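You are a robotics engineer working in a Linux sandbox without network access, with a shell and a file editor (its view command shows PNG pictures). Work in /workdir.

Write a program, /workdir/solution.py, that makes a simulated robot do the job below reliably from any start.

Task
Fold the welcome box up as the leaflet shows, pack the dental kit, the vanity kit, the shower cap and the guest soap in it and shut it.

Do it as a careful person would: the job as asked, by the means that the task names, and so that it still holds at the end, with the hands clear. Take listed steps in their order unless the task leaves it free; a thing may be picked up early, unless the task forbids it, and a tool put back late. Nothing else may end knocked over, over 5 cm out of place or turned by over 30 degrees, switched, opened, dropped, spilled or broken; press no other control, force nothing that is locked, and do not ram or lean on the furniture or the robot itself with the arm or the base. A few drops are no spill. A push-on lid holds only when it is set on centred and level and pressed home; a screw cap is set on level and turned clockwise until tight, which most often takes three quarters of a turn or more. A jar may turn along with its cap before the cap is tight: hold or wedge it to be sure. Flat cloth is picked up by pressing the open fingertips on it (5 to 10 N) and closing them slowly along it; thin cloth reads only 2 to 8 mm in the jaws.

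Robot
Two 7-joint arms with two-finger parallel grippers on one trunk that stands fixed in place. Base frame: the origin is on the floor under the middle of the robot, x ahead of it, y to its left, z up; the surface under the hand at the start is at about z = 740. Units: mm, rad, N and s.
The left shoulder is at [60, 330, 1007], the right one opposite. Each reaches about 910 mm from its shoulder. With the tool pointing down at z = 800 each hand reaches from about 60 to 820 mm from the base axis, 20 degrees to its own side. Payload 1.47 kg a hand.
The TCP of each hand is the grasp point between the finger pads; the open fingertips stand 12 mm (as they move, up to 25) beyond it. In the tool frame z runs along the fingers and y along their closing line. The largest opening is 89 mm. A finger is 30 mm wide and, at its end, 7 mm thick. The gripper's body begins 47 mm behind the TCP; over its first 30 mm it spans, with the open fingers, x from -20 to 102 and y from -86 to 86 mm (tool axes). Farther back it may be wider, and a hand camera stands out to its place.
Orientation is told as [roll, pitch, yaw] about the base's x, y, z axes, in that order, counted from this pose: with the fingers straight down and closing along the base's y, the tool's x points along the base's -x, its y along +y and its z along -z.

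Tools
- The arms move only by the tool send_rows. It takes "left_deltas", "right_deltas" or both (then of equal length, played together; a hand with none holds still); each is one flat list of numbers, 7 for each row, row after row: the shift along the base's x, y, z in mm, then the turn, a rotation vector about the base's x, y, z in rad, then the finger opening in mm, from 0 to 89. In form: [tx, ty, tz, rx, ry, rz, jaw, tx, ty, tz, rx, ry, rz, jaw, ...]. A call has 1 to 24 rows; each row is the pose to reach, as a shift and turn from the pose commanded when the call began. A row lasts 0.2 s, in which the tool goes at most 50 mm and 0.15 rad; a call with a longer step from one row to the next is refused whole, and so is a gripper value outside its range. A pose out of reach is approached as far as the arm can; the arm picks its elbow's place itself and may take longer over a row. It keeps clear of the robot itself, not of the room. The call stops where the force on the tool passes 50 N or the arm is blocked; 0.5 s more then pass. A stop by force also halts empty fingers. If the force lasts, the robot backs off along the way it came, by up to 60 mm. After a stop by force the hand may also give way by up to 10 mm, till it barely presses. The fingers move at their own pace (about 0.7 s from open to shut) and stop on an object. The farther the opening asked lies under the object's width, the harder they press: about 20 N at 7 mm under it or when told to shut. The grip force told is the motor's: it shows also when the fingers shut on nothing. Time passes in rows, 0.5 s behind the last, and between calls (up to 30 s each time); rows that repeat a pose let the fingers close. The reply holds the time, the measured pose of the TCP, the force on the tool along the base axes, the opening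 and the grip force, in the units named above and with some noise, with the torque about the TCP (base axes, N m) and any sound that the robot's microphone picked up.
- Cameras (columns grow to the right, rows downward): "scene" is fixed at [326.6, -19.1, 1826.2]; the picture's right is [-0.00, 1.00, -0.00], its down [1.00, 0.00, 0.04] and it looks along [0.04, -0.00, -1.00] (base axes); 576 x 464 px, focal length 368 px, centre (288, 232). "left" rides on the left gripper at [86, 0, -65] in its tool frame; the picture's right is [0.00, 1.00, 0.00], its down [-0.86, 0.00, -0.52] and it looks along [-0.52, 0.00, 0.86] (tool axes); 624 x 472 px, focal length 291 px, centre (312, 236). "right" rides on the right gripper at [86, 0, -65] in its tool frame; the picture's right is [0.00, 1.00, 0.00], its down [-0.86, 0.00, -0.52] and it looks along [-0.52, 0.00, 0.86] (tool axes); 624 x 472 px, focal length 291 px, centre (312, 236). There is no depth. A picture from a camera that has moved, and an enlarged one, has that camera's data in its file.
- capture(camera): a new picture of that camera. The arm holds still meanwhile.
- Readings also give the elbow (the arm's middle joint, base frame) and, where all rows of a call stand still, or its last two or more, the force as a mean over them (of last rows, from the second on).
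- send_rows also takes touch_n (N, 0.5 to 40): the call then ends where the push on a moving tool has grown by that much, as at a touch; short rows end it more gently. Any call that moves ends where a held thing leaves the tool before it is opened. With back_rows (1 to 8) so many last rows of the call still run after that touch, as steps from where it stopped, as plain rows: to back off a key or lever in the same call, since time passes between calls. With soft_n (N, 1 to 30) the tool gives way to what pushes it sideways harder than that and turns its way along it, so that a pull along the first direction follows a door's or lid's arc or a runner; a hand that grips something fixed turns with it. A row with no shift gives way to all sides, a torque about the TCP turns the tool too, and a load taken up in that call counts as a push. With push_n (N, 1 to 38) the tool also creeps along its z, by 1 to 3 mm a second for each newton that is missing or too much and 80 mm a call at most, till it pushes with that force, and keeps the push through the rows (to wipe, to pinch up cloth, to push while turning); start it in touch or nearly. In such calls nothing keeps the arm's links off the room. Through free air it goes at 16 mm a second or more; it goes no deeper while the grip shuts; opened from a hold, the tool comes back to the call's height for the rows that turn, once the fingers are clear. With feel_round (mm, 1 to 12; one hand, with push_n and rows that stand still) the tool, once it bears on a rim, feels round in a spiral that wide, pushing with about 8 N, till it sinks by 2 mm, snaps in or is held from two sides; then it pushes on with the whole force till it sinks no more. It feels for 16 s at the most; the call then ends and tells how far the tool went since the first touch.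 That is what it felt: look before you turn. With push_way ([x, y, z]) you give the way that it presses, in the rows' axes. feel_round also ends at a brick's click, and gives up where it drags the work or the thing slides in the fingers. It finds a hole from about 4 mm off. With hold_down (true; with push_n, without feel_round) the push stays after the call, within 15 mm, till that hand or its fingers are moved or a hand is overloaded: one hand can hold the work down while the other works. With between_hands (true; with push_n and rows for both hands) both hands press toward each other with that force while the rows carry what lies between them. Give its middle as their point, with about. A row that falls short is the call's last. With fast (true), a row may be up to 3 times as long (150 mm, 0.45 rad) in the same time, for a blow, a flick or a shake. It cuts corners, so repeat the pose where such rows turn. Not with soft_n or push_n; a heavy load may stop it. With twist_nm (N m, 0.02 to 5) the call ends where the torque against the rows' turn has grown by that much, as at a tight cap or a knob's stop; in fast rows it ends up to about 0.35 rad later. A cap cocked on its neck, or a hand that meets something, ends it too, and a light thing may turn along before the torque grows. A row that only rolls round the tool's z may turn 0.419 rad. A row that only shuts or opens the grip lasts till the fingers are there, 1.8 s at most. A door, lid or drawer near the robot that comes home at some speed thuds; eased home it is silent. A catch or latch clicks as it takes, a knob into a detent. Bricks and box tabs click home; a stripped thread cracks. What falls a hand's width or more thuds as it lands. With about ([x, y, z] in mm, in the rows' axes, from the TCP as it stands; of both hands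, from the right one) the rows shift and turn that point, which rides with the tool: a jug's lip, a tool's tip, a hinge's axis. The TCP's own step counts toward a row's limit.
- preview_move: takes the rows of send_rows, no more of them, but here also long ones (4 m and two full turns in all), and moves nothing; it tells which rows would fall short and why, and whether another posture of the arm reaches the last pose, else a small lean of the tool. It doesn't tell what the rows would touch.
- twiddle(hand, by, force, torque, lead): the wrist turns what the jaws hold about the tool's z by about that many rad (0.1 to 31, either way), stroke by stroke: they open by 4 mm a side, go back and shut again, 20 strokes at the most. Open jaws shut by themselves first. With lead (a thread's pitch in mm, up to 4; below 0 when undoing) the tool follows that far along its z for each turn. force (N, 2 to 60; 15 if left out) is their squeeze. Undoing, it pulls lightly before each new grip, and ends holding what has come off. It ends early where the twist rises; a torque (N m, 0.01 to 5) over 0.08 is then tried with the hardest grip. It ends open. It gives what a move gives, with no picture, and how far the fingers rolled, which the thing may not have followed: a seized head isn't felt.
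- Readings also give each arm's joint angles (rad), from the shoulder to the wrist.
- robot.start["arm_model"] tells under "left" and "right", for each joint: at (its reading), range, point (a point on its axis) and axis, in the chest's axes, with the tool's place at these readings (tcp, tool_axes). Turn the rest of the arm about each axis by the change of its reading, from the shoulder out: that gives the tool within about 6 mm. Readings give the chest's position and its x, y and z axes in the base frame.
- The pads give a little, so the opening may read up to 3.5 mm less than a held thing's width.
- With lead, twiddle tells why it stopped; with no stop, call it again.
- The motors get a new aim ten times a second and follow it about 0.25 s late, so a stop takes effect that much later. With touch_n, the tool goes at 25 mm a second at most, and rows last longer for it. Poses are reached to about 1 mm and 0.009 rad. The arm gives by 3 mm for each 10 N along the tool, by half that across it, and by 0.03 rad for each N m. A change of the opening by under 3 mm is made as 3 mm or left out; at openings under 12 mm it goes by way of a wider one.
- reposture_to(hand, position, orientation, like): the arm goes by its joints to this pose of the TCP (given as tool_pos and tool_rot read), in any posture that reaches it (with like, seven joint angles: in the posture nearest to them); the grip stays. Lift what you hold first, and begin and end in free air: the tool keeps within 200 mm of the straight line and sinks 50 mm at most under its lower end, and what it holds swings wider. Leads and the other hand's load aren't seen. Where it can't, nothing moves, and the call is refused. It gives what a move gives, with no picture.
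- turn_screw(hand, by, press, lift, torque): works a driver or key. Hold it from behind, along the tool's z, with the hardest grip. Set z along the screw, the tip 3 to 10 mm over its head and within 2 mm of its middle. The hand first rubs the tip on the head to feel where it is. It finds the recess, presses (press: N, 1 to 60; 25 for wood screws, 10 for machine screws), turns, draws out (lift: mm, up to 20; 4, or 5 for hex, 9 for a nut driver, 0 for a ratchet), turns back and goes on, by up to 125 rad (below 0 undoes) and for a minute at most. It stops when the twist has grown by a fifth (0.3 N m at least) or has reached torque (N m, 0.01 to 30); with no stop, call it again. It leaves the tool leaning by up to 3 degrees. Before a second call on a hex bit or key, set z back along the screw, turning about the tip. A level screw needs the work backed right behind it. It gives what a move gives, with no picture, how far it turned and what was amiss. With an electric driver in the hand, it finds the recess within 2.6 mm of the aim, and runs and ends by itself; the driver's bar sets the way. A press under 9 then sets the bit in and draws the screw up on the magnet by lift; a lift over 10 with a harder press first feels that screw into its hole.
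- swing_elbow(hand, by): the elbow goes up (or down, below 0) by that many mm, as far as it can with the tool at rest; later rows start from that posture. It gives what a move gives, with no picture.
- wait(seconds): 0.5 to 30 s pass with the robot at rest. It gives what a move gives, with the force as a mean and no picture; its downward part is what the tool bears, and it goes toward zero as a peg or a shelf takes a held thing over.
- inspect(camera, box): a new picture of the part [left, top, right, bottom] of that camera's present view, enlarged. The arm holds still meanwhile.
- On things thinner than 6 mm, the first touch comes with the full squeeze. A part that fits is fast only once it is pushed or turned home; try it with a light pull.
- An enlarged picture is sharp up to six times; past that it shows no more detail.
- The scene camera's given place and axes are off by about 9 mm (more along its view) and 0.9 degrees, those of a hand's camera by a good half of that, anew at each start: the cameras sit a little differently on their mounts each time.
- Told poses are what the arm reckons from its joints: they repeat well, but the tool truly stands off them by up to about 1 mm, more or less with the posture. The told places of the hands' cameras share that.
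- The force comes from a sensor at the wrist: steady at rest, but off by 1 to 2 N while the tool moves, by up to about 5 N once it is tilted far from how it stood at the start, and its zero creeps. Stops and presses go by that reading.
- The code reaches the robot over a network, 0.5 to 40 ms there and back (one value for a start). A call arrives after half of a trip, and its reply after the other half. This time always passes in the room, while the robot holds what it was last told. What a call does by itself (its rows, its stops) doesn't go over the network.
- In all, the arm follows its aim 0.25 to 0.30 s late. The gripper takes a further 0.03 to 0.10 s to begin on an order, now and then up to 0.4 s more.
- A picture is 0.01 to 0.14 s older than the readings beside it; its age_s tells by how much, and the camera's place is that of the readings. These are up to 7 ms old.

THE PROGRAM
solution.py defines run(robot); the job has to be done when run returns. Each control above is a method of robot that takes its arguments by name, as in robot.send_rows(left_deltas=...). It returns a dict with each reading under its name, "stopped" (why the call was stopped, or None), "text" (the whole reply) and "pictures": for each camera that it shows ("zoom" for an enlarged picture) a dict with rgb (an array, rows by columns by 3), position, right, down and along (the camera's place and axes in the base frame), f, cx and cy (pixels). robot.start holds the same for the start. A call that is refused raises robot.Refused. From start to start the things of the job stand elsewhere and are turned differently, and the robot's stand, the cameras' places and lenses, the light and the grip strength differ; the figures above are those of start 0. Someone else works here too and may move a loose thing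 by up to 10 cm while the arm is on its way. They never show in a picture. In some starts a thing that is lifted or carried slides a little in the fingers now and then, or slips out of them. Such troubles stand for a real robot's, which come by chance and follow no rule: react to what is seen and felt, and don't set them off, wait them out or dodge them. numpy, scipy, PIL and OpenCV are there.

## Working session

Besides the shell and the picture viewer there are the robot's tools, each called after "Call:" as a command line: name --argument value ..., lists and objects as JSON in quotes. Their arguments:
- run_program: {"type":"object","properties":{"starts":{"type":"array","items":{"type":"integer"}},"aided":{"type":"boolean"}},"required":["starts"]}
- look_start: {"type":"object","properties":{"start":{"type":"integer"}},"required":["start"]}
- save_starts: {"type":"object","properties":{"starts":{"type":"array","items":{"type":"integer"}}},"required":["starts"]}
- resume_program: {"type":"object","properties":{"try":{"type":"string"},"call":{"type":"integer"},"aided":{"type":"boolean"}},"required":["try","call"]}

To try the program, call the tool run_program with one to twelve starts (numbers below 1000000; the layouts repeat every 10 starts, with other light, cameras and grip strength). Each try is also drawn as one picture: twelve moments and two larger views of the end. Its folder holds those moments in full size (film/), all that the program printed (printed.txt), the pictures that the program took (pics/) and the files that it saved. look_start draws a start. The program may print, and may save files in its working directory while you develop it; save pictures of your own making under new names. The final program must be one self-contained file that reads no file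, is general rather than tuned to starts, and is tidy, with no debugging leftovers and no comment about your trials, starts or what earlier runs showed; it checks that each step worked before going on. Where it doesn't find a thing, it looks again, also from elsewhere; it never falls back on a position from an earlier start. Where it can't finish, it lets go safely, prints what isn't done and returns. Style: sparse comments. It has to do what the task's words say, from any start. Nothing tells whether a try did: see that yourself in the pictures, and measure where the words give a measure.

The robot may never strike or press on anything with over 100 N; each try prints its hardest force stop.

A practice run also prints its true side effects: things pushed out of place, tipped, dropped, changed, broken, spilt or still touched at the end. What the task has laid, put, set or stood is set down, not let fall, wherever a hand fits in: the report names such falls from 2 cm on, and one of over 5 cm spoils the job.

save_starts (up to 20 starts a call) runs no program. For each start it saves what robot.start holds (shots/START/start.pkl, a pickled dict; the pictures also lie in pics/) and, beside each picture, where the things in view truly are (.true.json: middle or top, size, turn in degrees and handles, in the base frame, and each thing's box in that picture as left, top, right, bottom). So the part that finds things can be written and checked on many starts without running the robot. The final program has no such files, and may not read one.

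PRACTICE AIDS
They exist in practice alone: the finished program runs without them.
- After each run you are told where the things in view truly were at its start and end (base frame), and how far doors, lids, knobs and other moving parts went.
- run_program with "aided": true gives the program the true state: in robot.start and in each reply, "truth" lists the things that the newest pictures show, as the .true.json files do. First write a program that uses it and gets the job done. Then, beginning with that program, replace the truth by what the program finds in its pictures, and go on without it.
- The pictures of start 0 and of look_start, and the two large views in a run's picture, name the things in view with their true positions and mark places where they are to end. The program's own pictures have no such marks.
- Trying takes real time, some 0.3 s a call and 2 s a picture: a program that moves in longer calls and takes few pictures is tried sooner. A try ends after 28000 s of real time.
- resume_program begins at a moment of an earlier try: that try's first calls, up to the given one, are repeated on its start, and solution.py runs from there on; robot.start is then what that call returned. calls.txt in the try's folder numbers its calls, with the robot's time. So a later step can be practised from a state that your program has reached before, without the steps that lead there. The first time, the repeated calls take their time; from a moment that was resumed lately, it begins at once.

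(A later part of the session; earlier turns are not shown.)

```bash
cd /workdir && ls && wc -l src/*.py && cat src/a_geometry.py src/c_arms.py
```

```text
__pycache__
build.py
exp
kin.py
lg.sh
mk.sh
mont.py
pics
runs
shots
solution.py
src
start0
t_cal.py
t_col.py
t_edge.py
t_item.py
t_res.py
tmp
tv.py
vis.py
  190 src/a_geometry.py
  247 src/b_vision.py
  191 src/c_arms.py
  117 src/d_poses.py
  576 src/e_job.py
   70 src/z_debug.py
 1391 total
"""Fold the welcome box, pack the four amenities and shut it.

Box frame: origin on the table under the floor's middle, X to the right, Y toward
the lid, Z up. Lengths are in mm, angles in degrees.
"""
import cv2
import numpy as np
from scipy.spatial.transform import Rotation

TABLE = 740.0
LEFT, RIGHT = 'left', 'right'
SIGN = {RIGHT: 1, LEFT: -1}
OTHER = {RIGHT: LEFT, LEFT: RIGHT}
UP = np.array([0.0, 0.0, 1.0])


class Trouble(Exception):
    """A step did not work out."""


# ---------------------------------------------------------------- geometry

def vec(*a):
    return np.array(a, float)


def unit(v):
    return np.asarray(v, float) / max(np.linalg.norm(v), 1e-9)


def sin(a):
    return np.sin(np.radians(a))


def cos(a):
    return np.cos(np.radians(a))


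def wrap(a, period=360):
    return (a + period / 2) % period - period / 2


def rot(v):
    """Rotation matrix of a rotation vector in degrees."""
    a = np.linalg.norm(v)
    x, y, z = unit(v)
    K = np.array([[0, -z, y], [z, 0, -x], [-y, x, 0]])
    return np.eye(3) + sin(a) * K + (1 - cos(a)) * K @ K


def rotvec(R):
    return Rotation.from_matrix(R).as_rotvec()


def axes(z, x):
    z = unit(z)
    x = unit(x - z * (x @ z))
    return np.stack([x, np.cross(z, x), z], 1)


def tip_length(jaw):
    """How far the fingertips stand beyond the TCP at an opening."""
    q = np.linspace(0.87, 0, 60)
    opening = 2 * (9 + 35.465 * np.cos(q) - 42.039 * np.sin(q))
    return float(np.interp(jaw, opening, 35.465 * np.sin(q) + 42.039 * np.cos(q) - 29.9))


class Frame:
    def __init__(self, origin, R):
        self.origin, self.R = origin, R

    @staticmethod
    def on_table(x, y, yaw):
        return Frame(vec(x, y, TABLE), rot((0, 0, yaw)))

    @property
    def yaw(self):
        return np.degrees(np.arctan2(self.R[1, 0], self.R[0, 0]))

    def point(self, *p):
        return self.origin + self.R @ vec(*p)

    def way(self, *d):
        return self.R @ vec(*d)

    def world(self, points):
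        return self.origin + points @ self.R.T

    def local(self, points):
        return (points - self.origin) @ self.R

    def shifted(self, *p):
        return Frame(self.point(*p), self.R)

    def hinged(self, pivot, turn):
        R = self.R @ rot(turn)
        return Frame(self.point(*pivot) - R @ vec(*pivot), R)

    def tilted(self, a):
        return Frame(self.origin, self.R @ rot((a, 0, 0)))

    def lid(self, opening):
        """Lid frame (Y along the lid, Z inward): the back wall takes the first 90 degrees."""
        wall = self.shifted(0, 69.5, 1).tilted(min(opening, 90))
        return wall.shifted(0, 51.5, 0).tilted(max(opening - 90, 0))

    def aim(self, hand, p, roll=0, lean=0, pitch=0, jaw=0, offset=(0, 0)):
        """Hand pose with the fingertips at p; X counts toward the hand's own side.

        At roll 0 the jaws close along X, at 90 along Y. Lean tips the wrist outward,
        pitch toward the front. The offset, in tool x and y, is the point that is put at p.
        """
        M = self.R @ np.diag([SIGN[hand], 1, 1])
        L = M @ rot((0, lean, 0)) @ rot((pitch, 0, 0))
        x, y, z = L @ vec(sin(roll), cos(roll), 0), L @ vec(cos(roll), -sin(roll), 0), -L @ UP
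        tcp = self.origin + M @ vec(*p) - offset[0] * x - offset[1] * y - tip_length(jaw) * z
        return tcp, axes(z, x), jaw


BENCH = Frame.on_table(0, 0, -90)


def mirrored(half):
    return half + [(-x, y) for x, y in half[::-1]]


def make_panels():
    """name: (parent, point on the crease, crease axis, outline on the flat blank)"""
    panels = {
        'floor': (None, None, None, mirrored([(96, -69.5), (96, 69.5)])),
        'front': ('floor', (0, -69.5, 1), (-1, 0, 0), mirrored([(96, -121.5), (96, -69.5)])),
        'top': ('front', (0, -121.5, 1), (-1, 0, 0), mirrored([(93.5, -126), (93.5, -121.5)])),
        'inner': ('top', (0, -126, 1), (-1, 0, 0), mirrored(
            [(36, -177), (38, -179), (68, -179), (70, -177), (90.5, -177), (93.5, -126)])),
        'back': ('floor', (0, 69.5, 1), (1, 0, 0), mirrored([(96, 69.5), (96, 121)])),
        'lid': ('back', (0, 121, 1), (1, 0, 0), mirrored([(92.5, 121), (92.5, 253)])),
        'flap': ('lid', (0, 253, 1), (1, 0, 0), mirrored([(88, 253), (76, 297)])),
    }
    side = [(96, -67.5), (148, -67.5), (148, 67.5), (96, 67.5)]
    wing = [(92.5, 126), (100.5, 128), (111.5, 136), (124.5, 151), (137, 175), (137, 230.5), (92.5, 248)]
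    for hand, s in SIGN.items():
        panels[f'{hand} side'] = ('floor', (s * 96, 0, 1), (0, -s, 0), [(s * x, y) for x, y in side])
        panels[f'{hand} wing'] = ('lid', (s * 92.5, 0, 1), (0, -s, 0), [(s * x, y) for x, y in wing])
        for end, e, tip in (('front', -1, 127), ('back', 1, 124)):
            ear = [(98, 67.5), (146.5, 67.5), (146.5, tip - 20), (136.5, tip), (98, tip)]
            panels[f'{hand} {end} ear'] = (
                f'{hand} side', (0, e * 67.5, 1), (e, 0, 0), [(s * x, e * y) for x, y in ear])
    return {k: (*v[:3], np.array([(x, y, 1) for x, y in v[3]], float)) for k, v in panels.items()}


PANELS = make_panels()
FLAT = {name: 0.0 for name in PANELS if name != 'floor'}

# length, width, height
ITEMS = {
    'dental kit': (150, 30, 19),
    'vanity kit': (84, 42, 18),
    'shower cap': (66, 44, 18),
    'guest soap': (58, 40, 19),
}


def frame_of(state):
    return Frame.on_table(state['x'], state['y'], state['yaw'])


def panel_frames(state):
    frames = {'floor': frame_of(state)}
    for name, (parent, pivot, axis, _) in PANELS.items():
        if parent:
            frames[name] = frames[parent].hinged(pivot, vec(*axis) * state[name])
    return frames


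def box_faces(state, eye):
    """The face of each panel that is turned to the eye."""
    faces = []
    for name, F in panel_frames(state).items():
        faces.append(F.world(PANELS[name][3] + UP * np.sign(F.local(eye)[2] - 1)))
    return faces


def item_faces(name, state, top_only=False):
    length, width, height = ITEMS[name]
    F = frame_of(state).shifted(0, 0, state['z'])
    foot = np.array([(x, y, 0) for x, y in mirrored([(length / 2, -width / 2), (length / 2, width / 2)])])
    top = foot + UP * height
    sides = [np.array([foot[i - 1], foot[i], top[i], top[i - 1]]) for i in range(4)]
    return [F.world(face) for face in [top] + ([] if top_only else sides)]


# ---------------------------------------------------------------- arms

def split_turn(hand, Q):
    """Tilt of the tool from the vertical (a rotation vector) and its roll."""
    axis = np.cross(-UP, Q[:, 2])
    tilt = unit(axis) * np.degrees(np.arctan2(np.linalg.norm(axis), -Q[2, 2]))
    x = rot(-tilt) @ Q[:, 0]
    return tilt, wrap(np.degrees(np.arctan2(-SIGN[hand] * x[1], x[0])) + 40) - 40


def join_turn(hand, tilt, roll):
    return rot(tilt) @ axes(-UP, vec(cos(roll), -SIGN[hand] * sin(roll), 0))


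def upright(hand, position, roll, jaw=89):
    return vec(*position), join_turn(hand, np.zeros(3), roll), jaw


def moved(pose, shift=(0, 0, 0), jaw=None):
    return pose[0] + shift, pose[1], pose[2] if jaw is None else jaw


def rows_between(hand, start, goal, step=45, least=1):
    (tilt0, roll0), (tilt1, roll1) = split_turn(hand, start[1]), split_turn(hand, goal[1])
    turn = np.hypot(np.linalg.norm(tilt1 - tilt0), roll1 - roll0)
    n = int(np.ceil(max(least, np.linalg.norm(goal[0] - start[0]) / step, turn / 7.8)))
    while True:
        rows = [(start[0] + (goal[0] - start[0]) * t,
                 join_turn(hand, tilt0 + (tilt1 - tilt0) * t, roll0 + (roll1 - roll0) * t), goal[2])
                for t in np.arange(1, n + 1) / n]
        if all(np.linalg.norm(rotvec(b[1] @ a[1].T)) < 0.148 for a, b in zip([start] + rows, rows)):
            return rows
        n += 1


def corners(xs, ys, zs):
    return np.array([(x, y, z) for x in xs for y in ys for z in zs], float)


def arm_solids(tool, jaw, elbow):
    """Convex pieces that enclose an arm, for masking it out of pictures."""
    tip = tip_length(jaw)
    solids = [np.vstack([corners((-17, 17), s * vec(jaw / 2 - 2, jaw / 2 + 14), [tip + 2]),
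                         corners((-17, 17), s * vec(jaw / 2 - 2, jaw / 2 + 34), [tip - 62])]) for s in (-1, 1)]
    solids.append(corners((-22, 22), (-jaw / 2 - 40, jaw / 2 + 40), (tip - 58, -75)))
    solids += [corners((-42, 42), (-55, 55), (-75, -170)), corners((20, 105), (-22, 22), (-45, -130)),
               corners((-60, 60), (-60, 60), (-170, -310))]
    ball = corners(*[(-70, 70)] * 3)
    return [tool.world(s) for s in solids] + [np.vstack([ball + tool.point(0, 0, -280), ball + elbow])]


class Slip(Trouble):
    """What was held has left the fingers."""


class Arms:
    """Both arms. A pose is (TCP, tool axes, opening)."""

    def __init__(self, robot):
        self.robot, self.reply = robot, dict(robot.start)
        self.goal = {hand: (*self.pose(hand), min(self.width(hand), 89)) for hand in SIGN}
        self.clicks = 0

    def call(self, control, **arguments):
        try:
            reply = getattr(self.robot, control)(**arguments)
        except self.robot.Refused as refusal:
            raise Trouble(f'the robot refused a call ({refusal})')
        self.reply.update(reply)
        self.clicks += str(reply.get('heard')).count('click')
        return reply

    def pose(self, hand):
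        turn = Rotation.from_euler('xyz', self.reply[f'{hand}_tool_rot']).as_matrix()
        return vec(*self.reply[f'{hand}_tool_pos']), turn @ np.diag([-1, 1, -1])

    def width(self, hand):
        return max(float(self.reply[f'{hand}_gripper_width']), 0)

    def solids(self, hand):
        return arm_solids(Frame(*self.pose(hand)), self.width(hand), vec(*self.reply[f'{hand}_elbow']))

    def sync(self, hand):
        self.goal[hand] = (*self.pose(hand), self.goal[hand][2])

    def wait(self, seconds):
        self.call('wait', seconds=seconds)

    def send(self, rows, **options):
        """One call of up to 24 rows a hand; returns why it ended early, if it did."""
        deltas = {}
        for hand, poses in rows.items():
            P, Q, _ = self.goal[hand]
            deltas[f'{hand}_deltas'] = [float(x) for p, q, jaw in poses
                                        for x in (*(p - P), *rotvec(q @ Q.T), np.clip(jaw, 0, 89))]
        reply = self.call('send_rows', **deltas, **options)
        end = reply['stopped'] or next((key for key in reply if 'reach' in key), '')
        for hand, poses in rows.items():
            self.goal[hand] = poses[-1]
            if end or 'push_n' in options:
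                self.sync(hand)
        return end

    def move(self, routes, step=45, least=1, carrying=False, **options):
        """Take each hand through its poses; True if a touch ended the move."""
        paths = {}
        for hand, poses in routes.items():
            starts = [self.goal[hand]] + poses
            paths[hand] = [row for a, b in zip(starts, poses) for row in rows_between(hand, a, b, step, least)]
        while paths:
            n = min(24, max(map(len, paths.values())))
            end = self.send({hand: (path + path[-1:] * n)[:n] for hand, path in paths.items()}, **options)
            if 'left the tool' in end:
                if carrying:
                    raise Slip('the grip was lost')
                for hand, path in paths.items():
                    here = self.goal[hand]
                    k = np.argmin([np.linalg.norm(row[0] - here[0]) for row in path[:n]])
                    paths[hand] = rows_between(hand, here, path[k], step) + path[k + 1:]
            elif 'touch_n' in options and 'as much as was asked' in end:
                return True
            elif end:
                raise Trouble(f'a move ended early ({end})')
            else:
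                paths = {hand: path[n:] for hand, path in paths.items() if len(path) > n}
        return False

    def go(self, hand, *poses, **options):
        return self.move({hand: list(poses)}, **options)

    def travel(self, goals, height=860, **options):
        """Up, across and down."""
        routes = {}
        for hand, goal in goals.items():
            here, level = self.goal[hand], max(height, goal[0][2])
            rise, drop = level - here[0][2], level - goal[0][2]
            routes[hand] = ([moved(here, rise * UP)] * bool(rise > 1) + [moved(goal, drop * UP)]
                            + [goal] * bool(drop > 1))
        self.move(routes, **options)

    def grip(self, hand, opening):
        self.go(hand, moved(self.goal[hand], jaw=opening), least=2)
        return self.width(hand)

    def bear_down(self, hand, force, keep=True):
        end = self.send({hand: [self.goal[hand]] * (3 if keep else 5)},
                        push_n=force, push_way=[0, 0, -1], hold_down=keep)
        if end:
            raise Trouble(f'pressing down ended early ({end})')

    def unwind(self, hand):
        """Bring an elbow that has drifted round back over the shoulder."""
        joints = self.reply[f'{hand}_joint angles']
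        if max(abs(joints[0]), abs(joints[2])) > 0.6 or abs(joints[4]) > 1.5:
            self.call('reposture_to', hand=hand, position=self.reply[f'{hand}_tool_pos'],
                      orientation=self.reply[f'{hand}_tool_rot'], like=[0, 0.2, 0, 2, 0, 1.3, 1.6])
            self.sync(hand)

    def lift(self, hand, height=70):
        self.go(hand, moved(self.goal[hand], height * UP))
        self.sync(hand)


class Eyes:
    def __init__(self, arms):
        self.arms = arms
        self.mounts = {(camera, i): 0.0 for camera in ('scene', LEFT, RIGHT) for i in range(8)}
        self.overview = None

    def view(self, camera, picture):
        view = View(picture, camera, self.mounts)
        for hand in SIGN:
            view.hide(self.arms.solids(hand)[:3 if hand == camera else None])
        return view

    def capture(self, camera):
        view = self.view(camera, self.arms.call('capture', camera=camera)['pictures'][camera])
        if camera == 'scene':
            self.overview = view
        return view

    def close_up(self, box):
        """The part of the scene camera's view around the box, enlarged."""
        uv = self.overview.project(np.vstack(box_faces(box, self.overview.told.origin)))
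        size = vec(*self.overview.shape[::-1])
        half = size * min(((np.ptp(uv, axis=0) / 2 + 22) / size).max(), 0.5)
        middle = np.clip((uv.min(0) + uv.max(0)) / 2, half, size - half)
        part = [int(x) for x in (*(middle - half), *(middle + half))]
        return self.view('scene', self.arms.call('inspect', camera='scene', box=part)['pictures']['zoom'])
```

```bash
cd /workdir && cat src/d_poses.py src/e_job.py
```

```text
# ---------------------------------------------------------------- hand poses

BASE_FRONT = 185
FINGERTIP = np.array([(x, s * y, z) for x in (-15, 15) for s in (-1, 1) for y, z in ((7, 0), (12, -9))], float)


def floor_hold(B, hand, roll=90, jaw=89, lean=8):
    return B.aim(hand, (48, 0, 2), roll=roll, lean=lean, jaw=jaw)


def side_station(hand, edge):
    """Where a side wall overhangs the table's edge while the blank clears the robot's base."""
    outline = np.vstack([panel[3] for panel in PANELS.values()])
    for turn in range(14, 90, 2):
        B = Frame.on_table(edge - 14 + 136 * sin(turn) + 47 * cos(turn), 60 * SIGN[hand], -90 - SIGN[hand] * turn)
        if B.world(outline)[:, 0].min() > BASE_FRONT:
            break
    return B


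def front_station(edge):
    return Frame.on_table(np.clip(497, edge + 110, edge + 150), 0, -90)


def next_stage(B, goal, edge):
    """The next place on the way to goal: long turns are made in the middle of the table."""
    turn = wrap(goal.yaw - B.yaw)
    if abs(turn) < 85:
        return goal
    hub = vec(edge + 200, 0, TABLE)
    far = np.linalg.norm(B.point(0, 59, 0) - hub) > 50
    return Frame(hub, rot((0, 0, B.yaw + np.sign(turn) * (5 if far else 60)))).shifted(0, -59, 0)


def slide_path(start, goal):
    """The blank only turns while it slides, so a turn on the spot is made in small circles."""
    turn = wrap(goal.yaw - start.yaw)
    a, b = start.point(0, 59, 0), goal.point(0, 59, 0)
    distance = np.linalg.norm(goal.origin - start.origin)
    laps = np.ceil(abs(turn) / 18) if abs(turn) > 1.5 + 0.1 * distance else 0
    n = int(max(8 * laps, distance / 18 + 1, abs(turn) / 3 + 1))
    return [Frame(a + (b - a) * t + 18 * vec(1 - cos(360 * laps * t), sin(360 * laps * t), 0),
                  rot((0, 0, start.yaw + turn * t))).shifted(0, -59, 0) for t in np.arange(1, n + 1) / n]


def side_pitch(B):
    """Keeps the wrist away from the arm's own base where the blank is turned far."""
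    return min(14 - abs(wrap(B.yaw + 90)), 0)


def side_tip(B, hand, X, Y, Z, finger=-7):
    return B.aim(hand, (X, Y, Z), lean=30, pitch=side_pitch(B), offset=(0, finger))


def side_push(B, hand, angle, Y=0):
    if angle < 60:
        return side_tip(B, hand, 89.5 + 51 * cos(angle), Y, 51 * sin(angle) - 11.3)
    X, Z = 96 + 40 * cos(angle) + sin(angle), 1 + 40 * sin(angle) - cos(angle)
    return side_tip(B, hand, X, Y, Z, -7 if angle < 120 else 7)


def ear_push(B, hand, end, angle, radius=44, gap=0, Z=10):
    along, out = vec(-sin(angle), end * cos(angle), 0), vec(cos(angle), end * sin(angle), 0)
    p = vec(96, end * 67.5, Z) + radius * along + out * (1 + gap + 15 * abs(out[0]) + 8 * abs(out[1]))
    return B.aim(hand, p, roll=90, lean=12 * max(out[0], 0), pitch=-12 * out[1])


def front_tip(B, Y, Z, pitch=30, jaw=0, back=7):
    """The right hand with its rear finger at (Y, Z)."""
    return B.aim(RIGHT, (26, Y, Z), roll=90, pitch=pitch, jaw=jaw, offset=(0, -jaw / 2 - back))


def front_roll(B, angle, radius, pitch, jaw=None):
    """The rear finger on the inner wall, which hangs angle below the level from the wall's top."""
    skin = 1 + 2.2 * max(sin(angle), 0)
    Y = -67.3 + radius * cos(angle) + skin * sin(angle)
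    Z = 53.5 - radius * sin(angle) + skin * cos(angle)
    return front_tip(B, Y, Z, pitch, jaw or (Y + 72) / cos(pitch), back=7 * (angle < -pitch))


def lid_grip(L, hand, X, jaw=0, inward=0):
    return L.aim(hand, (X, 80, inward), lean=90, jaw=jaw)


def wing_push(L, hand, angle, radius=34, gap=0):
    X = 92.5 + radius * cos(angle) + (1 + gap) * sin(angle)
    Z = radius * sin(angle) - (1 + gap) * cos(angle) - np.interp(angle, [0, 25, 80, 100], [12, 7, 7, 0])
    return lid_grip(L, hand, X, 50, Z - 25)


def flap_push(L, angle, radius=32, gap=0):
    Y = 132 + radius * cos(angle) + (1 + gap) * sin(angle)
    Z = radius * sin(angle) - (1 + gap) * cos(angle) - np.interp(angle, [0, 29, 80, 100], [12, 7, 7, -7])
    return L.aim(RIGHT, (50, Y, Z), roll=90, pitch=-90)


def under_lid(B, opening):
    L, Q = B.lid(opening), B.aim(RIGHT, (0, 0, 0), lean=90)[1]
    out = L.way(0, 0, -1)
    return L.point(52, 112, -1) + out * np.max(-FINGERTIP @ Q.T @ out) - tip_length(0) * Q[:, 2], Q, 0


def lid_cradle(B, opening, flap, radius=26):
    """One finger on the lid's outer face and one on the flap's."""
    span = vec(28 + radius * cos(flap) + sin(flap), 1 + radius * sin(flap) - cos(flap))
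    jaw = np.linalg.norm(span)
    F = B.lid(opening).shifted(0, 104, -1).tilted(-np.degrees(np.arctan2(*span)))
    return F.aim(RIGHT, (52, 15, jaw / 2), lean=90, jaw=jaw)


def item_grip(hand, name, item, roll=None):
    if roll is None:
        roll = wrap(-SIGN[hand] * item['yaw'] - 10, 180) + 10
    width = ITEMS[name][1]
    return upright(hand, (item['x'], item['y'], TABLE + item['z'] + 7 + tip_length(width)), roll, width - 5)


# ---------------------------------------------------------------- the job

PLACE = {'x': 30, 'y': 30, 'yaw': 10}
HAND_MOUNT = (5, 5, 10, 0.6, 0.6, 0.6, 0.5, 2)
SCENE_MOUNT = (10, 10, 15, 1, 1, 1, 0.5, 1)

# X, Y and height in the box; the front strip stays free for the flap
PACKING = {
    'dental kit': (0, 38, 2),
    'vanity kit': (32, -14, 2),
    'shower cap': (32, -14, 20),
    'guest soap': (-45, -14, 2),
}


def require(condition, problem):
    if not condition:
        raise Trouble(problem)


def hand_for(y):
    return LEFT if y > 0 else RIGHT


def around(place, reach):
    return place['x'] - reach, place['x'] + reach, place['y'] - reach, place['y'] + reach


class Job:
    def __init__(self, robot):
        self.arms = Arms(robot)
        self.eyes = Eyes(self.arms)
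        self.box = {**FLAT, 'x': 550.0, 'y': 0.0, 'yaw': 0.0}
        self.edge, self.edge_slope = None, 0.0
        self.items = {}
        self.holder = None

    @property
    def B(self):
        return frame_of(self.box)

    # ------------------------------------------------------------ looking

    def lookout(self, hand):
        x = np.clip(self.box['x'] + 30, 420, 560)
        return BENCH.aim(hand, (250, x, 210), roll=90, lean=20, jaw=89)

    def stand_back(self, *hands):
        for hand in hands:
            if hand == self.holder:
                self.holder = None
                self.arms.lift(hand)
        self.arms.travel({hand: self.lookout(hand) for hand in hands})
        for hand in hands:
            self.arms.unwind(hand)

    def look_from(self, hand, pose):
        try:
            self.arms.travel({hand: pose})
        except Trouble:
            pass  # a picture from short of the aim serves as well
        return self.eyes.capture(hand)

    def survey(self):
        """Find the blank and the table's edge, and calibrate the cameras on the blank's outline."""
        arms, eyes = self.arms, self.eyes
        aside = {hand: upright(hand, (400, -s * 480, 1040), -180) for hand, s in SIGN.items()}
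        arms.travel(aside)
        scene = eyes.capture('scene')
        self.box = search_box(scene, self.box, range(0, 360, 5))
        close = eyes.close_up(self.box)
        self.box, share = fit_box([close], self.box, PLACE)
        require(share > 0.3, 'the blank was not found')

        x, y, _ = self.B.point(0, 50, 0)
        views, edge_views = [], [scene]
        for hand, s in SIGN.items():
            out = np.clip(-s * y, -20, 200)
            for ahead, sideways, height, roll in ((min(x - 40, 580), out + 60, 970, -180),
                                                  (min(x + 20, 560), out + 120, 980, 0),
                                                  (430, 280, 1000, 0),
                                                  (min(x, 580), out + 190, 950, 90)):
                views.append(self.look_from(hand, upright(hand, (ahead, -s * sideways, height), roll)))
                edge_views += views[-1:] * (roll >= 0)
            self.stand_back(hand)

        box, _ = fit_box(views, self.box, PLACE, reaches=(30, 20, 12))
        mounts = {(hand, i): spread for hand in SIGN for i, spread in enumerate(HAND_MOUNT)}
        state, share = fit_box(views, {**box, **eyes.mounts}, {**PLACE, **mounts}, reaches=(20, 14, 8, 5, 3, 2.5))
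        require(share > 0.8, "the hand cameras' pictures of the blank disagree")
        mounts = {('scene', i): spread for i, spread in enumerate(SCENE_MOUNT)}
        state, share = fit_box([close], state, mounts, reaches=(40, 25, 14, 8, 5, 3, 2.5))
        require(share > 0.7, 'the blank moved during the survey')
        eyes.mounts.update({key: state[key] for key in eyes.mounts})
        self.box = {key: state[key] for key in self.box}

        self.edge, self.edge_slope, clarity = find_edge(edge_views, self.box)
        require(clarity > 0.25, "the table's edge was not found")
        for name in ITEMS:
            found = (find_item(view, name, self.table()) for view in [scene] + views)
            self.items[name] = next(filter(None, found), None)

    def table(self):
        return self.edge, self.edge + 490, -580, 580

    def observe(self, *hands, folds=()):
        """Update the box's place and folds; the named folds are searched over their whole range."""
        views = [self.eyes.close_up(self.box)] + [self.eyes.capture(hand) for hand in hands]
        free = {**PLACE, **{name: 5 if self.box[name] > 12 else 1.5 for name in FLAT}}
        wide = (25, 14, 8, 5, 3, 2.5)
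        box, share = fit_box(views, self.box, free, reaches=wide)
        if share < 0.6:
            start = search_box(self.eyes.capture('scene'), self.box, self.box['yaw'] + np.arange(-45, 46, 5))
            views[0] = self.eyes.close_up(start)
            box, share = max((box, share), fit_box(views, start, free, reaches=wide), key=lambda fit: fit[1])
        box = {**self.box, **{key: box[key] for key in PLACE}}
        for name in folds:
            expected = self.box[name]
            box[name] = min([expected, *range(0, 121, 10)],
                            key=lambda a: mismatch(views, {**box, name: a}) + 4 * abs(a - expected))
        box, share = fit_box(views, box, {**free, **{name: 8 for name in folds}})
        require(share > 0.4, 'the box was not found')
        self.box.update({key: box[key] for key in (*PLACE, *folds)})
        return box

    # ------------------------------------------------------------ items

    def locate(self, name):
        """Look for an item all over the table, from the scene camera and then from both hands."""
        self.stand_back(LEFT, RIGHT)
        item = find_item(self.eyes.capture('scene'), name, self.table())
        for hand, s in SIGN.items():
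            for x, y in ((420, 400), (640, 400), (640, 160), (420, 160)):
                if item is None:
                    item = find_item(self.look_from(hand, upright(hand, (x, -s * y, 1000), 90)), name, self.table())
            self.stand_back(hand)
        require(item, f'the {name} was not found')
        return item

    def pick(self, name):
        """Take an item across its width; returns the hand that holds it."""
        arms, width = self.arms, ITEMS[name][1]
        for attempt in range(6):
            item = self.items[name] = self.items[name] or self.locate(name)
            hand = hand_for(item['y'])
            opening = width + (24 if attempt < 3 else 12)
            arms.travel({hand: moved(item_grip(hand, name, item), 60 * UP, 89)})
            seen = self.items[name] = find_item(self.eyes.capture(hand), name, around(item, 120), item['z'])
            if not seen or np.hypot(seen['x'] - item['x'], seen['y'] - item['y']) > 25:
                continue
            roll = split_turn(hand, arms.goal[hand][1])[1]
            grip = item_grip(hand, name, seen, roll + wrap(-SIGN[hand] * seen['yaw'] - roll, 180))
            arms.go(hand, moved(grip, 35 * UP, opening), moved(grip, 18 * UP, opening), least=2)
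            blocked = arms.go(hand, moved(grip, jaw=opening), step=4, touch_n=4)
            if not blocked and abs(arms.grip(hand, grip[2]) - width + 1) < 3.5:
                return hand
            arms.grip(hand, opening)
            arms.lift(hand, 60)
        raise Trouble(f'the {name} could not be picked up')

    def offset_in_hand(self, hand, name):
        """How far the held item has slid from where it was taken."""
        P, Q = self.arms.pose(hand)
        view = self.eyes.capture(hand)
        held = {'x': P[0], 'y': P[1], 'z': P[2] - TABLE - 7 - tip_length(ITEMS[name][1]),
                'yaw': np.degrees(np.arctan2(Q[1, 0], Q[0, 0]))}
        seen, share = fit_outline([(view, item_likeness(view, name), 0.25)],
                                  lambda s, eye: item_faces(name, s, name not in TINTS),
                                  held, {'x': 8, 'y': 8, 'z': 3}, reaches=(14, 8, 5, 3))
        shift = vec(*[seen[key] - held[key] for key in 'xyz'])
        return Q[:, 0] * (shift @ Q[:, 0]) + UP * shift[2] if share > 0.5 else np.zeros(3)

    def carry(self, name, place, roll=None, via=None):
        """Pick an item up and set it down at place."""
        arms, width = self.arms, ITEMS[name][1]
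        hand = self.pick(name)
        here = arms.goal[hand]
        goal = item_grip(hand, name, place, roll or split_turn(hand, here[1])[1])
        level = TABLE + 72 + 7 + tip_length(width) if via else here[0][2] + 28
        route = [moved(here, (level - here[0][2]) * UP)]
        if via:
            route.append((vec(*self.B.point(SIGN[hand] * via, 0, 0)[:2], level), *goal[1:]))
        self.items[name] = None
        arms.go(hand, *route, moved(goal, (level - goal[0][2]) * UP), step=35, carrying=True)
        if arms.width(hand) < width - 4.5:
            raise Slip(f'the {name} slipped out')
        offset = self.offset_in_hand(hand, name)
        goal = moved(goal, -offset * (1, 1, 0))
        arms.go(hand, moved(goal, (level - goal[0][2]) * UP), moved(goal, (9 - min(offset[2], 0)) * UP),
                step=25, carrying=True)
        arms.go(hand, moved(goal, -4 * UP), step=1.5, touch_n=2.5, carrying=True)
        arms.grip(hand, width + 7)
        arms.lift(hand, level - goal[0][2])
        self.items[name] = dict(place)
        return hand

    def clear_way(self):
        """Set aside the items that lie where the blank or the hands will pass."""
        grid = table_grid(100, 1000, -650, 650, 5)[..., :2]
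        first = OTHER[hand_for(self.box['y'])]
        path = [self.B]
        for goal in (side_station(first, self.edge), side_station(OTHER[first], self.edge), front_station(self.edge)):
            while np.linalg.norm(path[-1].origin - goal.origin) + abs(wrap(path[-1].yaw - goal.yaw)) > 1:
                path += slide_path(path[-1], next_stage(path[-1], goal, self.edge))

        def cells(points):
            return (points[:, :2] - grid[0, 0])[:, ::-1] / 5

        def distance_to(outlines):
            return 5 * cv2.distanceTransform(1 - fill(grid.shape[:2], map(cells, outlines)), cv2.DIST_L2, 5)

        def rim(name, item):
            top = item_faces(name, item, True)
            return rim_weights(top, 10)[0] @ top[0]
< truncated lines 333-387 >
...s += [moved(rows[-1], 2 * onward), rows[-1]]
        end = ''
        while rows and not end:
            sunk = arms.goal[hand][0][2] - P[2]
            end = arms.send({hand: [moved(row, sunk * UP) for row in rows[:24]]},
                            push_n=15, push_way=[0, 0, -1], hold_down=True)
            rows = rows[24:]
        now = arms.goal[hand]
        turn = np.degrees(rotvec(now[1] @ Q.T)[2])
        x, y, _ = now[0] + rot((0, 0, turn)) @ (B.origin - P)
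        self.box.update(x=x, y=y, yaw=B.yaw + turn)
        if end:
            self.stand_back(hand)

    def slide_to(self, hand, goal):
        """Slide the blank by its floor, and keep it held down there."""
        arms = self.arms
        for _ in range(14):
            B = self.B
            stage = next_stage(B, goal, self.edge)
            hold = floor_hold(B, hand)
            if not all(-190 < split_turn(hand, floor_hold(F, hand)[1])[1] < 132 for F in [B] + slide_path(B, stage)):
                hold = floor_hold(B, hand, roll=-90)
            P, Q, _ = arms.goal[hand]
            if (self.holder != hand or np.linalg.norm(P - hold[0]) > 18
                    or np.linalg.norm(rotvec(Q @ hold[1].T)) > 0.4):
                self.press(hand, hold)
            elif np.linalg.norm(B.origin - goal.origin) < 5 and abs(wrap(B.yaw - goal.yaw)) < 3:
                return
            else:
                self.drag(hand, slide_path(B, stage))
            self.observe(OTHER[hand])
        raise Trouble('the blank could not be slid into place')

    # ------------------------------------------------------------ folding

    def fold_sides(self):
        first = OTHER[hand_for(self.box['y'])]
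        for hand in (first, OTHER[first]):
            if self.box[f'{hand} side'] < 65:
                self.fold_side(hand)

    def fold_side(self, hand):
        """Get a finger under the side where it overhangs the table, and overbend it."""
        arms, name = self.arms, f'{hand} side'
        self.slide_to(OTHER[hand], side_station(hand, self.edge))
        B = self.B
        x, y, _ = B.point(SIGN[hand] * 136, -47, 0)
        Y = -62 + min(0, self.edge + self.edge_slope * y - 7 - x) / B.way(0, 1, 0)[0]
        Y += 20 * sin(side_pitch(B))
        arms.travel({hand: side_tip(B, hand, 162, Y, 15)}, 820)
        require(not arms.go(hand, side_tip(B, hand, 157, Y, -18), touch_n=6), f'the finger did not get under the {name}')
        arms.go(hand, side_tip(B, hand, 146, Y, -18), *[side_push(B, hand, a, Y) for a in range(10, 71, 10)],
                *[side_push(B, hand, a, y) for a, y in zip(np.linspace(75, 141, 8), [Y / 2, -20] + [0] * 6)])
        arms.wait(8)
        arms.go(hand, *[side_push(B, hand, a) for a in (124, 107, 90)],
                side_tip(B, hand, 115, 0, 45), side_tip(B, hand, 125, 0, 70))
        self.stand_back(hand)
        self.box[name] = 82
        self.observe(hand, folds=[name])
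        require(self.box[name] >= 65, f'the {name} does not stand')

    def fold_ears(self):
        holder = self.holder or RIGHT
        self.slide_to(holder, front_station(self.edge))
        for hand in (OTHER[holder], holder):
            ends = [end for end in ('front', 'back') if self.box[f'{hand} {end} ear'] < 55]
            if ends:
                if self.holder != OTHER[hand]:
                    self.press(OTHER[hand], floor_hold(self.B, OTHER[hand], jaw=60, lean=11))
                    self.observe(hand)
                for end in ends:
                    self.fold_ear(hand, end)
                self.stand_back(hand)
        self.stand_back(self.holder)
        ears = [name for name in FLAT if name.endswith('ear')]
        self.observe(LEFT, RIGHT, folds=ears)
        require(min(self.box[name] for name in ears) >= 55, 'an ear is not folded in')

    def fold_ear(self, hand, end):
        arms, B, e = self.arms, self.B, 1 if end == 'back' else -1
        arms.travel({hand: ear_push(B, hand, e, 0, 48, gap=16)}, 840)
        arms.go(hand, *[ear_push(B, hand, e, a, 48) for a in range(0, 46, 15)],
                *[ear_push(B, hand, e, a) for a in np.linspace(60, 162, 8)])
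        arms.wait(3)
        arms.go(hand, *[ear_push(B, hand, e, a) for a in (144, 126, 108, 90)],
                ear_push(B, hand, e, 80, gap=6), ear_push(B, hand, e, 80, gap=6, Z=70))
        self.box[f'{hand} {end} ear'] = 88

    def hold_side(self):
        """The left hand holds its side wall upright, as a stop for the front wall."""
        arms, B = self.arms, self.B
        arms.travel({LEFT: B.aim(LEFT, (101, 25, 66), pitch=-12, jaw=44)}, 850)
        arms.go(LEFT, B.aim(LEFT, (101, 15, 13), pitch=-12, jaw=44),
                moved(B.aim(LEFT, (96, 15, 10), lean=-1.5, pitch=-12), jaw=30))
        require(0.8 < arms.grip(LEFT, 0) < 3.5, 'the side wall was not gripped')
        arms.bear_down(LEFT, 12)
        self.box['left side'] = 90

    def fold_front(self):
        """Raise the front wall, roll the inner wall over the ears and squeeze its tabs home."""
        arms = self.arms
        self.hold_side()
        self.observe(RIGHT)
        B = self.B
        arms.travel({RIGHT: front_tip(B, -193, 15)}, 840)
        require(not arms.go(RIGHT, front_tip(B, -189, -14), front_tip(B, -175, -14), touch_n=6),
                'the finger did not get under the inner wall')
        arms.go(RIGHT, *[front_tip(B, -61.5 - 107 * cos(a), 107 * sin(a) - 14) for a in range(0, 51, 10)],
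                *[front_tip(B, -69.5 - r * cos(a) - sin(a), 1 + r * sin(a) - cos(a))
                  for a, r in ((60, 88), (70, 86), (80, 84), (90, 84))])
        arms.go(RIGHT, front_roll(B, -70, 30, 26, 20), front_roll(B, -50, 30, 22, 42),
                *[front_roll(B, a, 31, 20, 42) for a in (-30, -15, 0)], least=2)
        for stage in ((15, 32, 18), (30, 33, 14), (45, 35, 8), (60, 36, 3)):
            arms.go(RIGHT, front_roll(B, *stage), least=2)
        for Z, jaw in ((17, 25), (11, 21)):
            arms.go(RIGHT, front_tip(B, jaw - 71.5, Z, 0, jaw, back=0), least=2)
        squeeze = front_tip(B, -59.5, 10, 0, 12, back=0)
        for jaw in (8, 2):
            arms.go(RIGHT, moved(squeeze, jaw=jaw), least=4)
        home = arms.width(RIGHT) < 8
        arms.go(RIGHT, moved(front_tip(B, -63.5, 12, 0, 8, back=0), jaw=25), least=3)
        arms.lift(RIGHT)
        arms.grip(LEFT, 30)
        arms.lift(LEFT, 75)
        self.stand_back(LEFT, RIGHT)
        self.box.update({'front': 90, 'top': 85, 'inner': 95, 'left side': 90, 'right side': 90})
        self.observe(LEFT, RIGHT, folds=['front'])
        require(home and self.box['front'] > 78, 'the front wall did not stay folded')

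    def lock_tabs(self):
        """Press the front wall's top until both tabs have clicked into the floor."""
        arms = self.arms
        for X, force in ((10, 25), (52, 36), (-52, 36)):
            B = self.B
            arms.travel({RIGHT: B.aim(RIGHT, (X, -67.5, 62), roll=90)})
            require(arms.go(RIGHT, B.aim(RIGHT, (X, -67.5, 48), roll=90), step=2, touch_n=3),
                    "the front wall's top was not felt")
            arms.bear_down(RIGHT, 10, keep=False)
            arms.bear_down(RIGHT, force, keep=False)
            arms.lift(RIGHT, 30)
            if arms.clicks >= 2:
                break
        self.stand_back(RIGHT)
        self.box.update(top=90, inner=90)
        self.observe(LEFT, RIGHT)
        require(arms.clicks >= 2, 'the tabs did not click')

    def raise_lid(self):
        """Tip the tray to get a hand around the right wing, and carry the lid upright."""
        arms, B = self.arms, self.B

        def tipped(a):
            return B.hinged((0, -70.5, 0), (a, 0, 0))

        def wall(F, Z=15, jaw=0):
            return F.aim(LEFT, (30, -67.5, Z), roll=90, jaw=jaw)

        arms.travel({LEFT: wall(B, 62, 35)}, 840)
        arms.go(LEFT, wall(B, 15, 35), moved(wall(B), jaw=35))
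        require(4.5 < arms.grip(LEFT, 0) < 9, 'the front wall was not gripped')
        arms.go(LEFT, *[wall(tipped(a)) for a in range(5, 26, 5)], carrying=True)
        L = tipped(25).lid(0)
        arms.go(RIGHT, lid_grip(L, RIGHT, 182, 60), lid_grip(L, RIGHT, 107, 60), moved(lid_grip(L, RIGHT, 107), jaw=60))
        require(0.8 < arms.grip(RIGHT, 0) < 3.5, 'the wing was not gripped')
        shares = np.arange(1, 7) / 6
        arms.move({LEFT: [wall(tipped(25 * (1 - t))) for t in shares],
                   RIGHT: [lid_grip(tipped(25 * (1 - t)).lid(45 * t), RIGHT, 107) for t in shares]}, carrying=True)
        arms.go(RIGHT, *[lid_grip(B.lid(45 + 45 * t), RIGHT, 107) for t in shares], carrying=True)
        arms.grip(RIGHT, 14)
        arms.go(RIGHT, moved(lid_grip(B.lid(90), RIGHT, 64.5), jaw=14))
        require(0.8 < arms.grip(RIGHT, 0) < 3.5, 'the lid was not gripped')
        arms.grip(LEFT, 30)
        arms.lift(LEFT)

    def fold_wing(self, hand, L):
        """Bend a wing in with one finger and crease it flat in the jaws."""
        arms = self.arms
        arms.go(hand, wing_push(L, hand, 0, 90, gap=12), wing_push(L, hand, 0, 32, gap=12),
                *[wing_push(L, hand, a) for a in range(0, 136, 15)],
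                lid_grip(L, hand, 58.5, 50), moved(lid_grip(L, hand, 58.5), jaw=50))
        require(3.3 < arms.grip(hand, 0) < 12, f'the {hand} wing was not folded')

    def fold_lid(self):
        arms, B = self.arms, self.B
        self.raise_lid()
        L = B.lid(90)
        arms.go(LEFT, (B.point(-200, -20, 160), *arms.goal[LEFT][1:]))
        self.fold_wing(LEFT, L)
        arms.grip(RIGHT, 40)
        arms.go(RIGHT, lid_grip(L, RIGHT, 182, 40))
        self.fold_wing(RIGHT, L)
        arms.wait(3)
        arms.grip(RIGHT, 60)
        arms.go(RIGHT, lid_grip(L, RIGHT, 162, 60))

        # the flap is bent only lightly: its spring is what keeps the box shut
        arms.go(RIGHT, (L.point(170, 200, -10), arms.goal[RIGHT][1], 0), flap_push(L, 0, 70, 12),
                flap_push(L, 0, gap=12), *[flap_push(L, a) for a in (0, 15, 30, 45, 60, 75, 90, 100, 112)])
        arms.go(RIGHT, flap_push(L, 90), flap_push(L, 70, gap=40))
        self.stand_back(RIGHT)

        arms.go(LEFT, *[lid_grip(B.lid(a), LEFT, 58.5) for a in (80, 70, 60, 50, 42)], carrying=True)
        L = B.lid(42)
        arms.go(LEFT, *[lid_grip(L, LEFT, 58, jaw, jaw / 2 - 4) for jaw in (15, 25, 35, 45, 60)])
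        arms.go(LEFT, lid_grip(L, LEFT, 170, 60, 26))
        self.stand_back(LEFT)
        self.box.update({'back': 37, 'left wing': 100, 'right wing': 95, 'flap': 54})
        self.observe(LEFT, RIGHT, folds=['back', 'flap', 'left wing', 'right wing'])
        require(self.box['back'] > 20, 'the back wall did not stay raised')
        require(self.box['flap'] > 30, 'the flap is not folded')
        require(min(self.box['left wing'], self.box['right wing']) > 84, 'a wing is not folded in')

    # ------------------------------------------------------------ shutting

    def shut(self):
        arms = self.arms
        self.observe(LEFT, RIGHT, folds=['back', 'flap'])
        B, rest = self.B, self.box['back']

        def wall(up=0, jaw=0):
            return B.aim(LEFT, (52 + up * sin(25), -67.5 - 8 * (jaw > 0), 30 + up * cos(25)), 90, 25, jaw=jaw)

        arms.travel({LEFT: wall(70, 32)})
        arms.go(LEFT, wall(0, 32), moved(wall(), jaw=32))
        require(4.5 < arms.grip(LEFT, 0) < 9, 'the front wall was not gripped')

        start = under_lid(B, rest - 7)
        arms.go(RIGHT, moved(start, B.way(110, 0, 60)), moved(start, B.way(90, 0, 0)), start,
                *[under_lid(B, a) for a in np.linspace(rest + 3, 80, 5)])
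        arms.go(RIGHT, *[lid_cradle(B, *stage) for stage in
                         ((82, 10), (86, 25), (90, 40), (98, 55), (106, 65), (112, 72), (117, 78))])
        arms.go(LEFT, wall(0, 25), least=2)
        arms.go(LEFT, wall(45, 25), B.aim(LEFT, (150, -120, 120), 90, 25, jaw=25))
        arms.go(RIGHT, *[lid_cradle(B, a, 78) for a in (127, 137, 145, 152)])

        def behind(X, Y, Z):
            return B.aim(LEFT, (X, Y + 12, Z), roll=90, pitch=-5)

        def on_lid(Z):
            return B.aim(LEFT, (10, -30, Z), roll=90, lean=10)

        arms.go(LEFT, behind(160, 90, 120), behind(10, 90, 100), behind(10, 85, 25), behind(10, 70.5, 25))
        for stage in ((154, 92), (156, 110), (160, 112), (164, 112, 22)):
            arms.go(RIGHT, lid_cradle(B, *stage), least=2)
        arms.go(RIGHT, *[lid_cradle(B, a, flap, 22) for a, flap in ((165, 80), (166, 50), (168, 30))])
        free = moved(arms.goal[RIGHT], 25 * UP)
        arms.go(RIGHT, free, moved(free, B.way(100, 0, 0)), least=2)
        arms.go(LEFT, behind(10, 85, 25), behind(10, 85, 110), on_lid(110), on_lid(75))
        arms.go(LEFT, on_lid(53), step=4, touch_n=8)
        arms.wait(3)
        arms.go(LEFT, on_lid(70), least=4)
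        self.stand_back(LEFT, RIGHT)
        self.box.update({'back': 88, 'lid': 92, 'flap': 88, 'left wing': 90, 'right wing': 90})
        self.observe(LEFT, RIGHT, folds=['lid', 'flap'])
        require(self.box['back'] + self.box['lid'] > 175 and self.box['flap'] > 70, 'the lid did not stay shut')

    # ------------------------------------------------------------ the whole

    def let_go(self):
        """Open the hands and draw them back along the fingers."""
        arms = self.arms
        self.holder = None
        for hand in (RIGHT, LEFT):
            try:
                arms.sync(hand)
                P, Q, _ = arms.goal[hand]
                if np.linalg.norm(P - self.lookout(hand)[0]) > 60:
                    arms.grip(hand, min(arms.width(hand) + 20, 89))
                    arms.go(hand, moved(arms.goal[hand], -80 * Q[:, 2]))
                    arms.sync(hand)
                self.stand_back(hand)
            except Trouble as trouble:
                print(f'The {hand} hand could not be drawn back: {trouble}.')

    def steps(self):
        return [
            ('survey the table', self.survey),
            ('make room', self.clear_way),
            ('fold up the sides', self.fold_sides),
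            ('fold in the ears', self.fold_ears),
            ('fold the front wall', self.fold_front),
            ('lock its tabs', self.lock_tabs),
            ('fold the back wall, wings and flap', self.fold_lid),
            *[(f'pack the {name}', lambda name=name: self.pack(name)) for name in ITEMS],
            ('shut the box', self.shut),
        ]

    def attempt(self, label, step, tries=3):
        for _ in range(tries):
            try:
                step()
                return True
            except Trouble as trouble:
                print(f'Trying to {label}: {trouble}.')
                self.let_go()
        return False


def run(robot):
    job = Job(robot)
    steps = job.steps()
    for i, (label, step) in enumerate(steps):
        if not job.attempt(label, step):
            print('Not done: ' + '; '.join(label for label, _ in steps[i:]) + '.')
            return
    print('The box is folded, packed and shut.')
```

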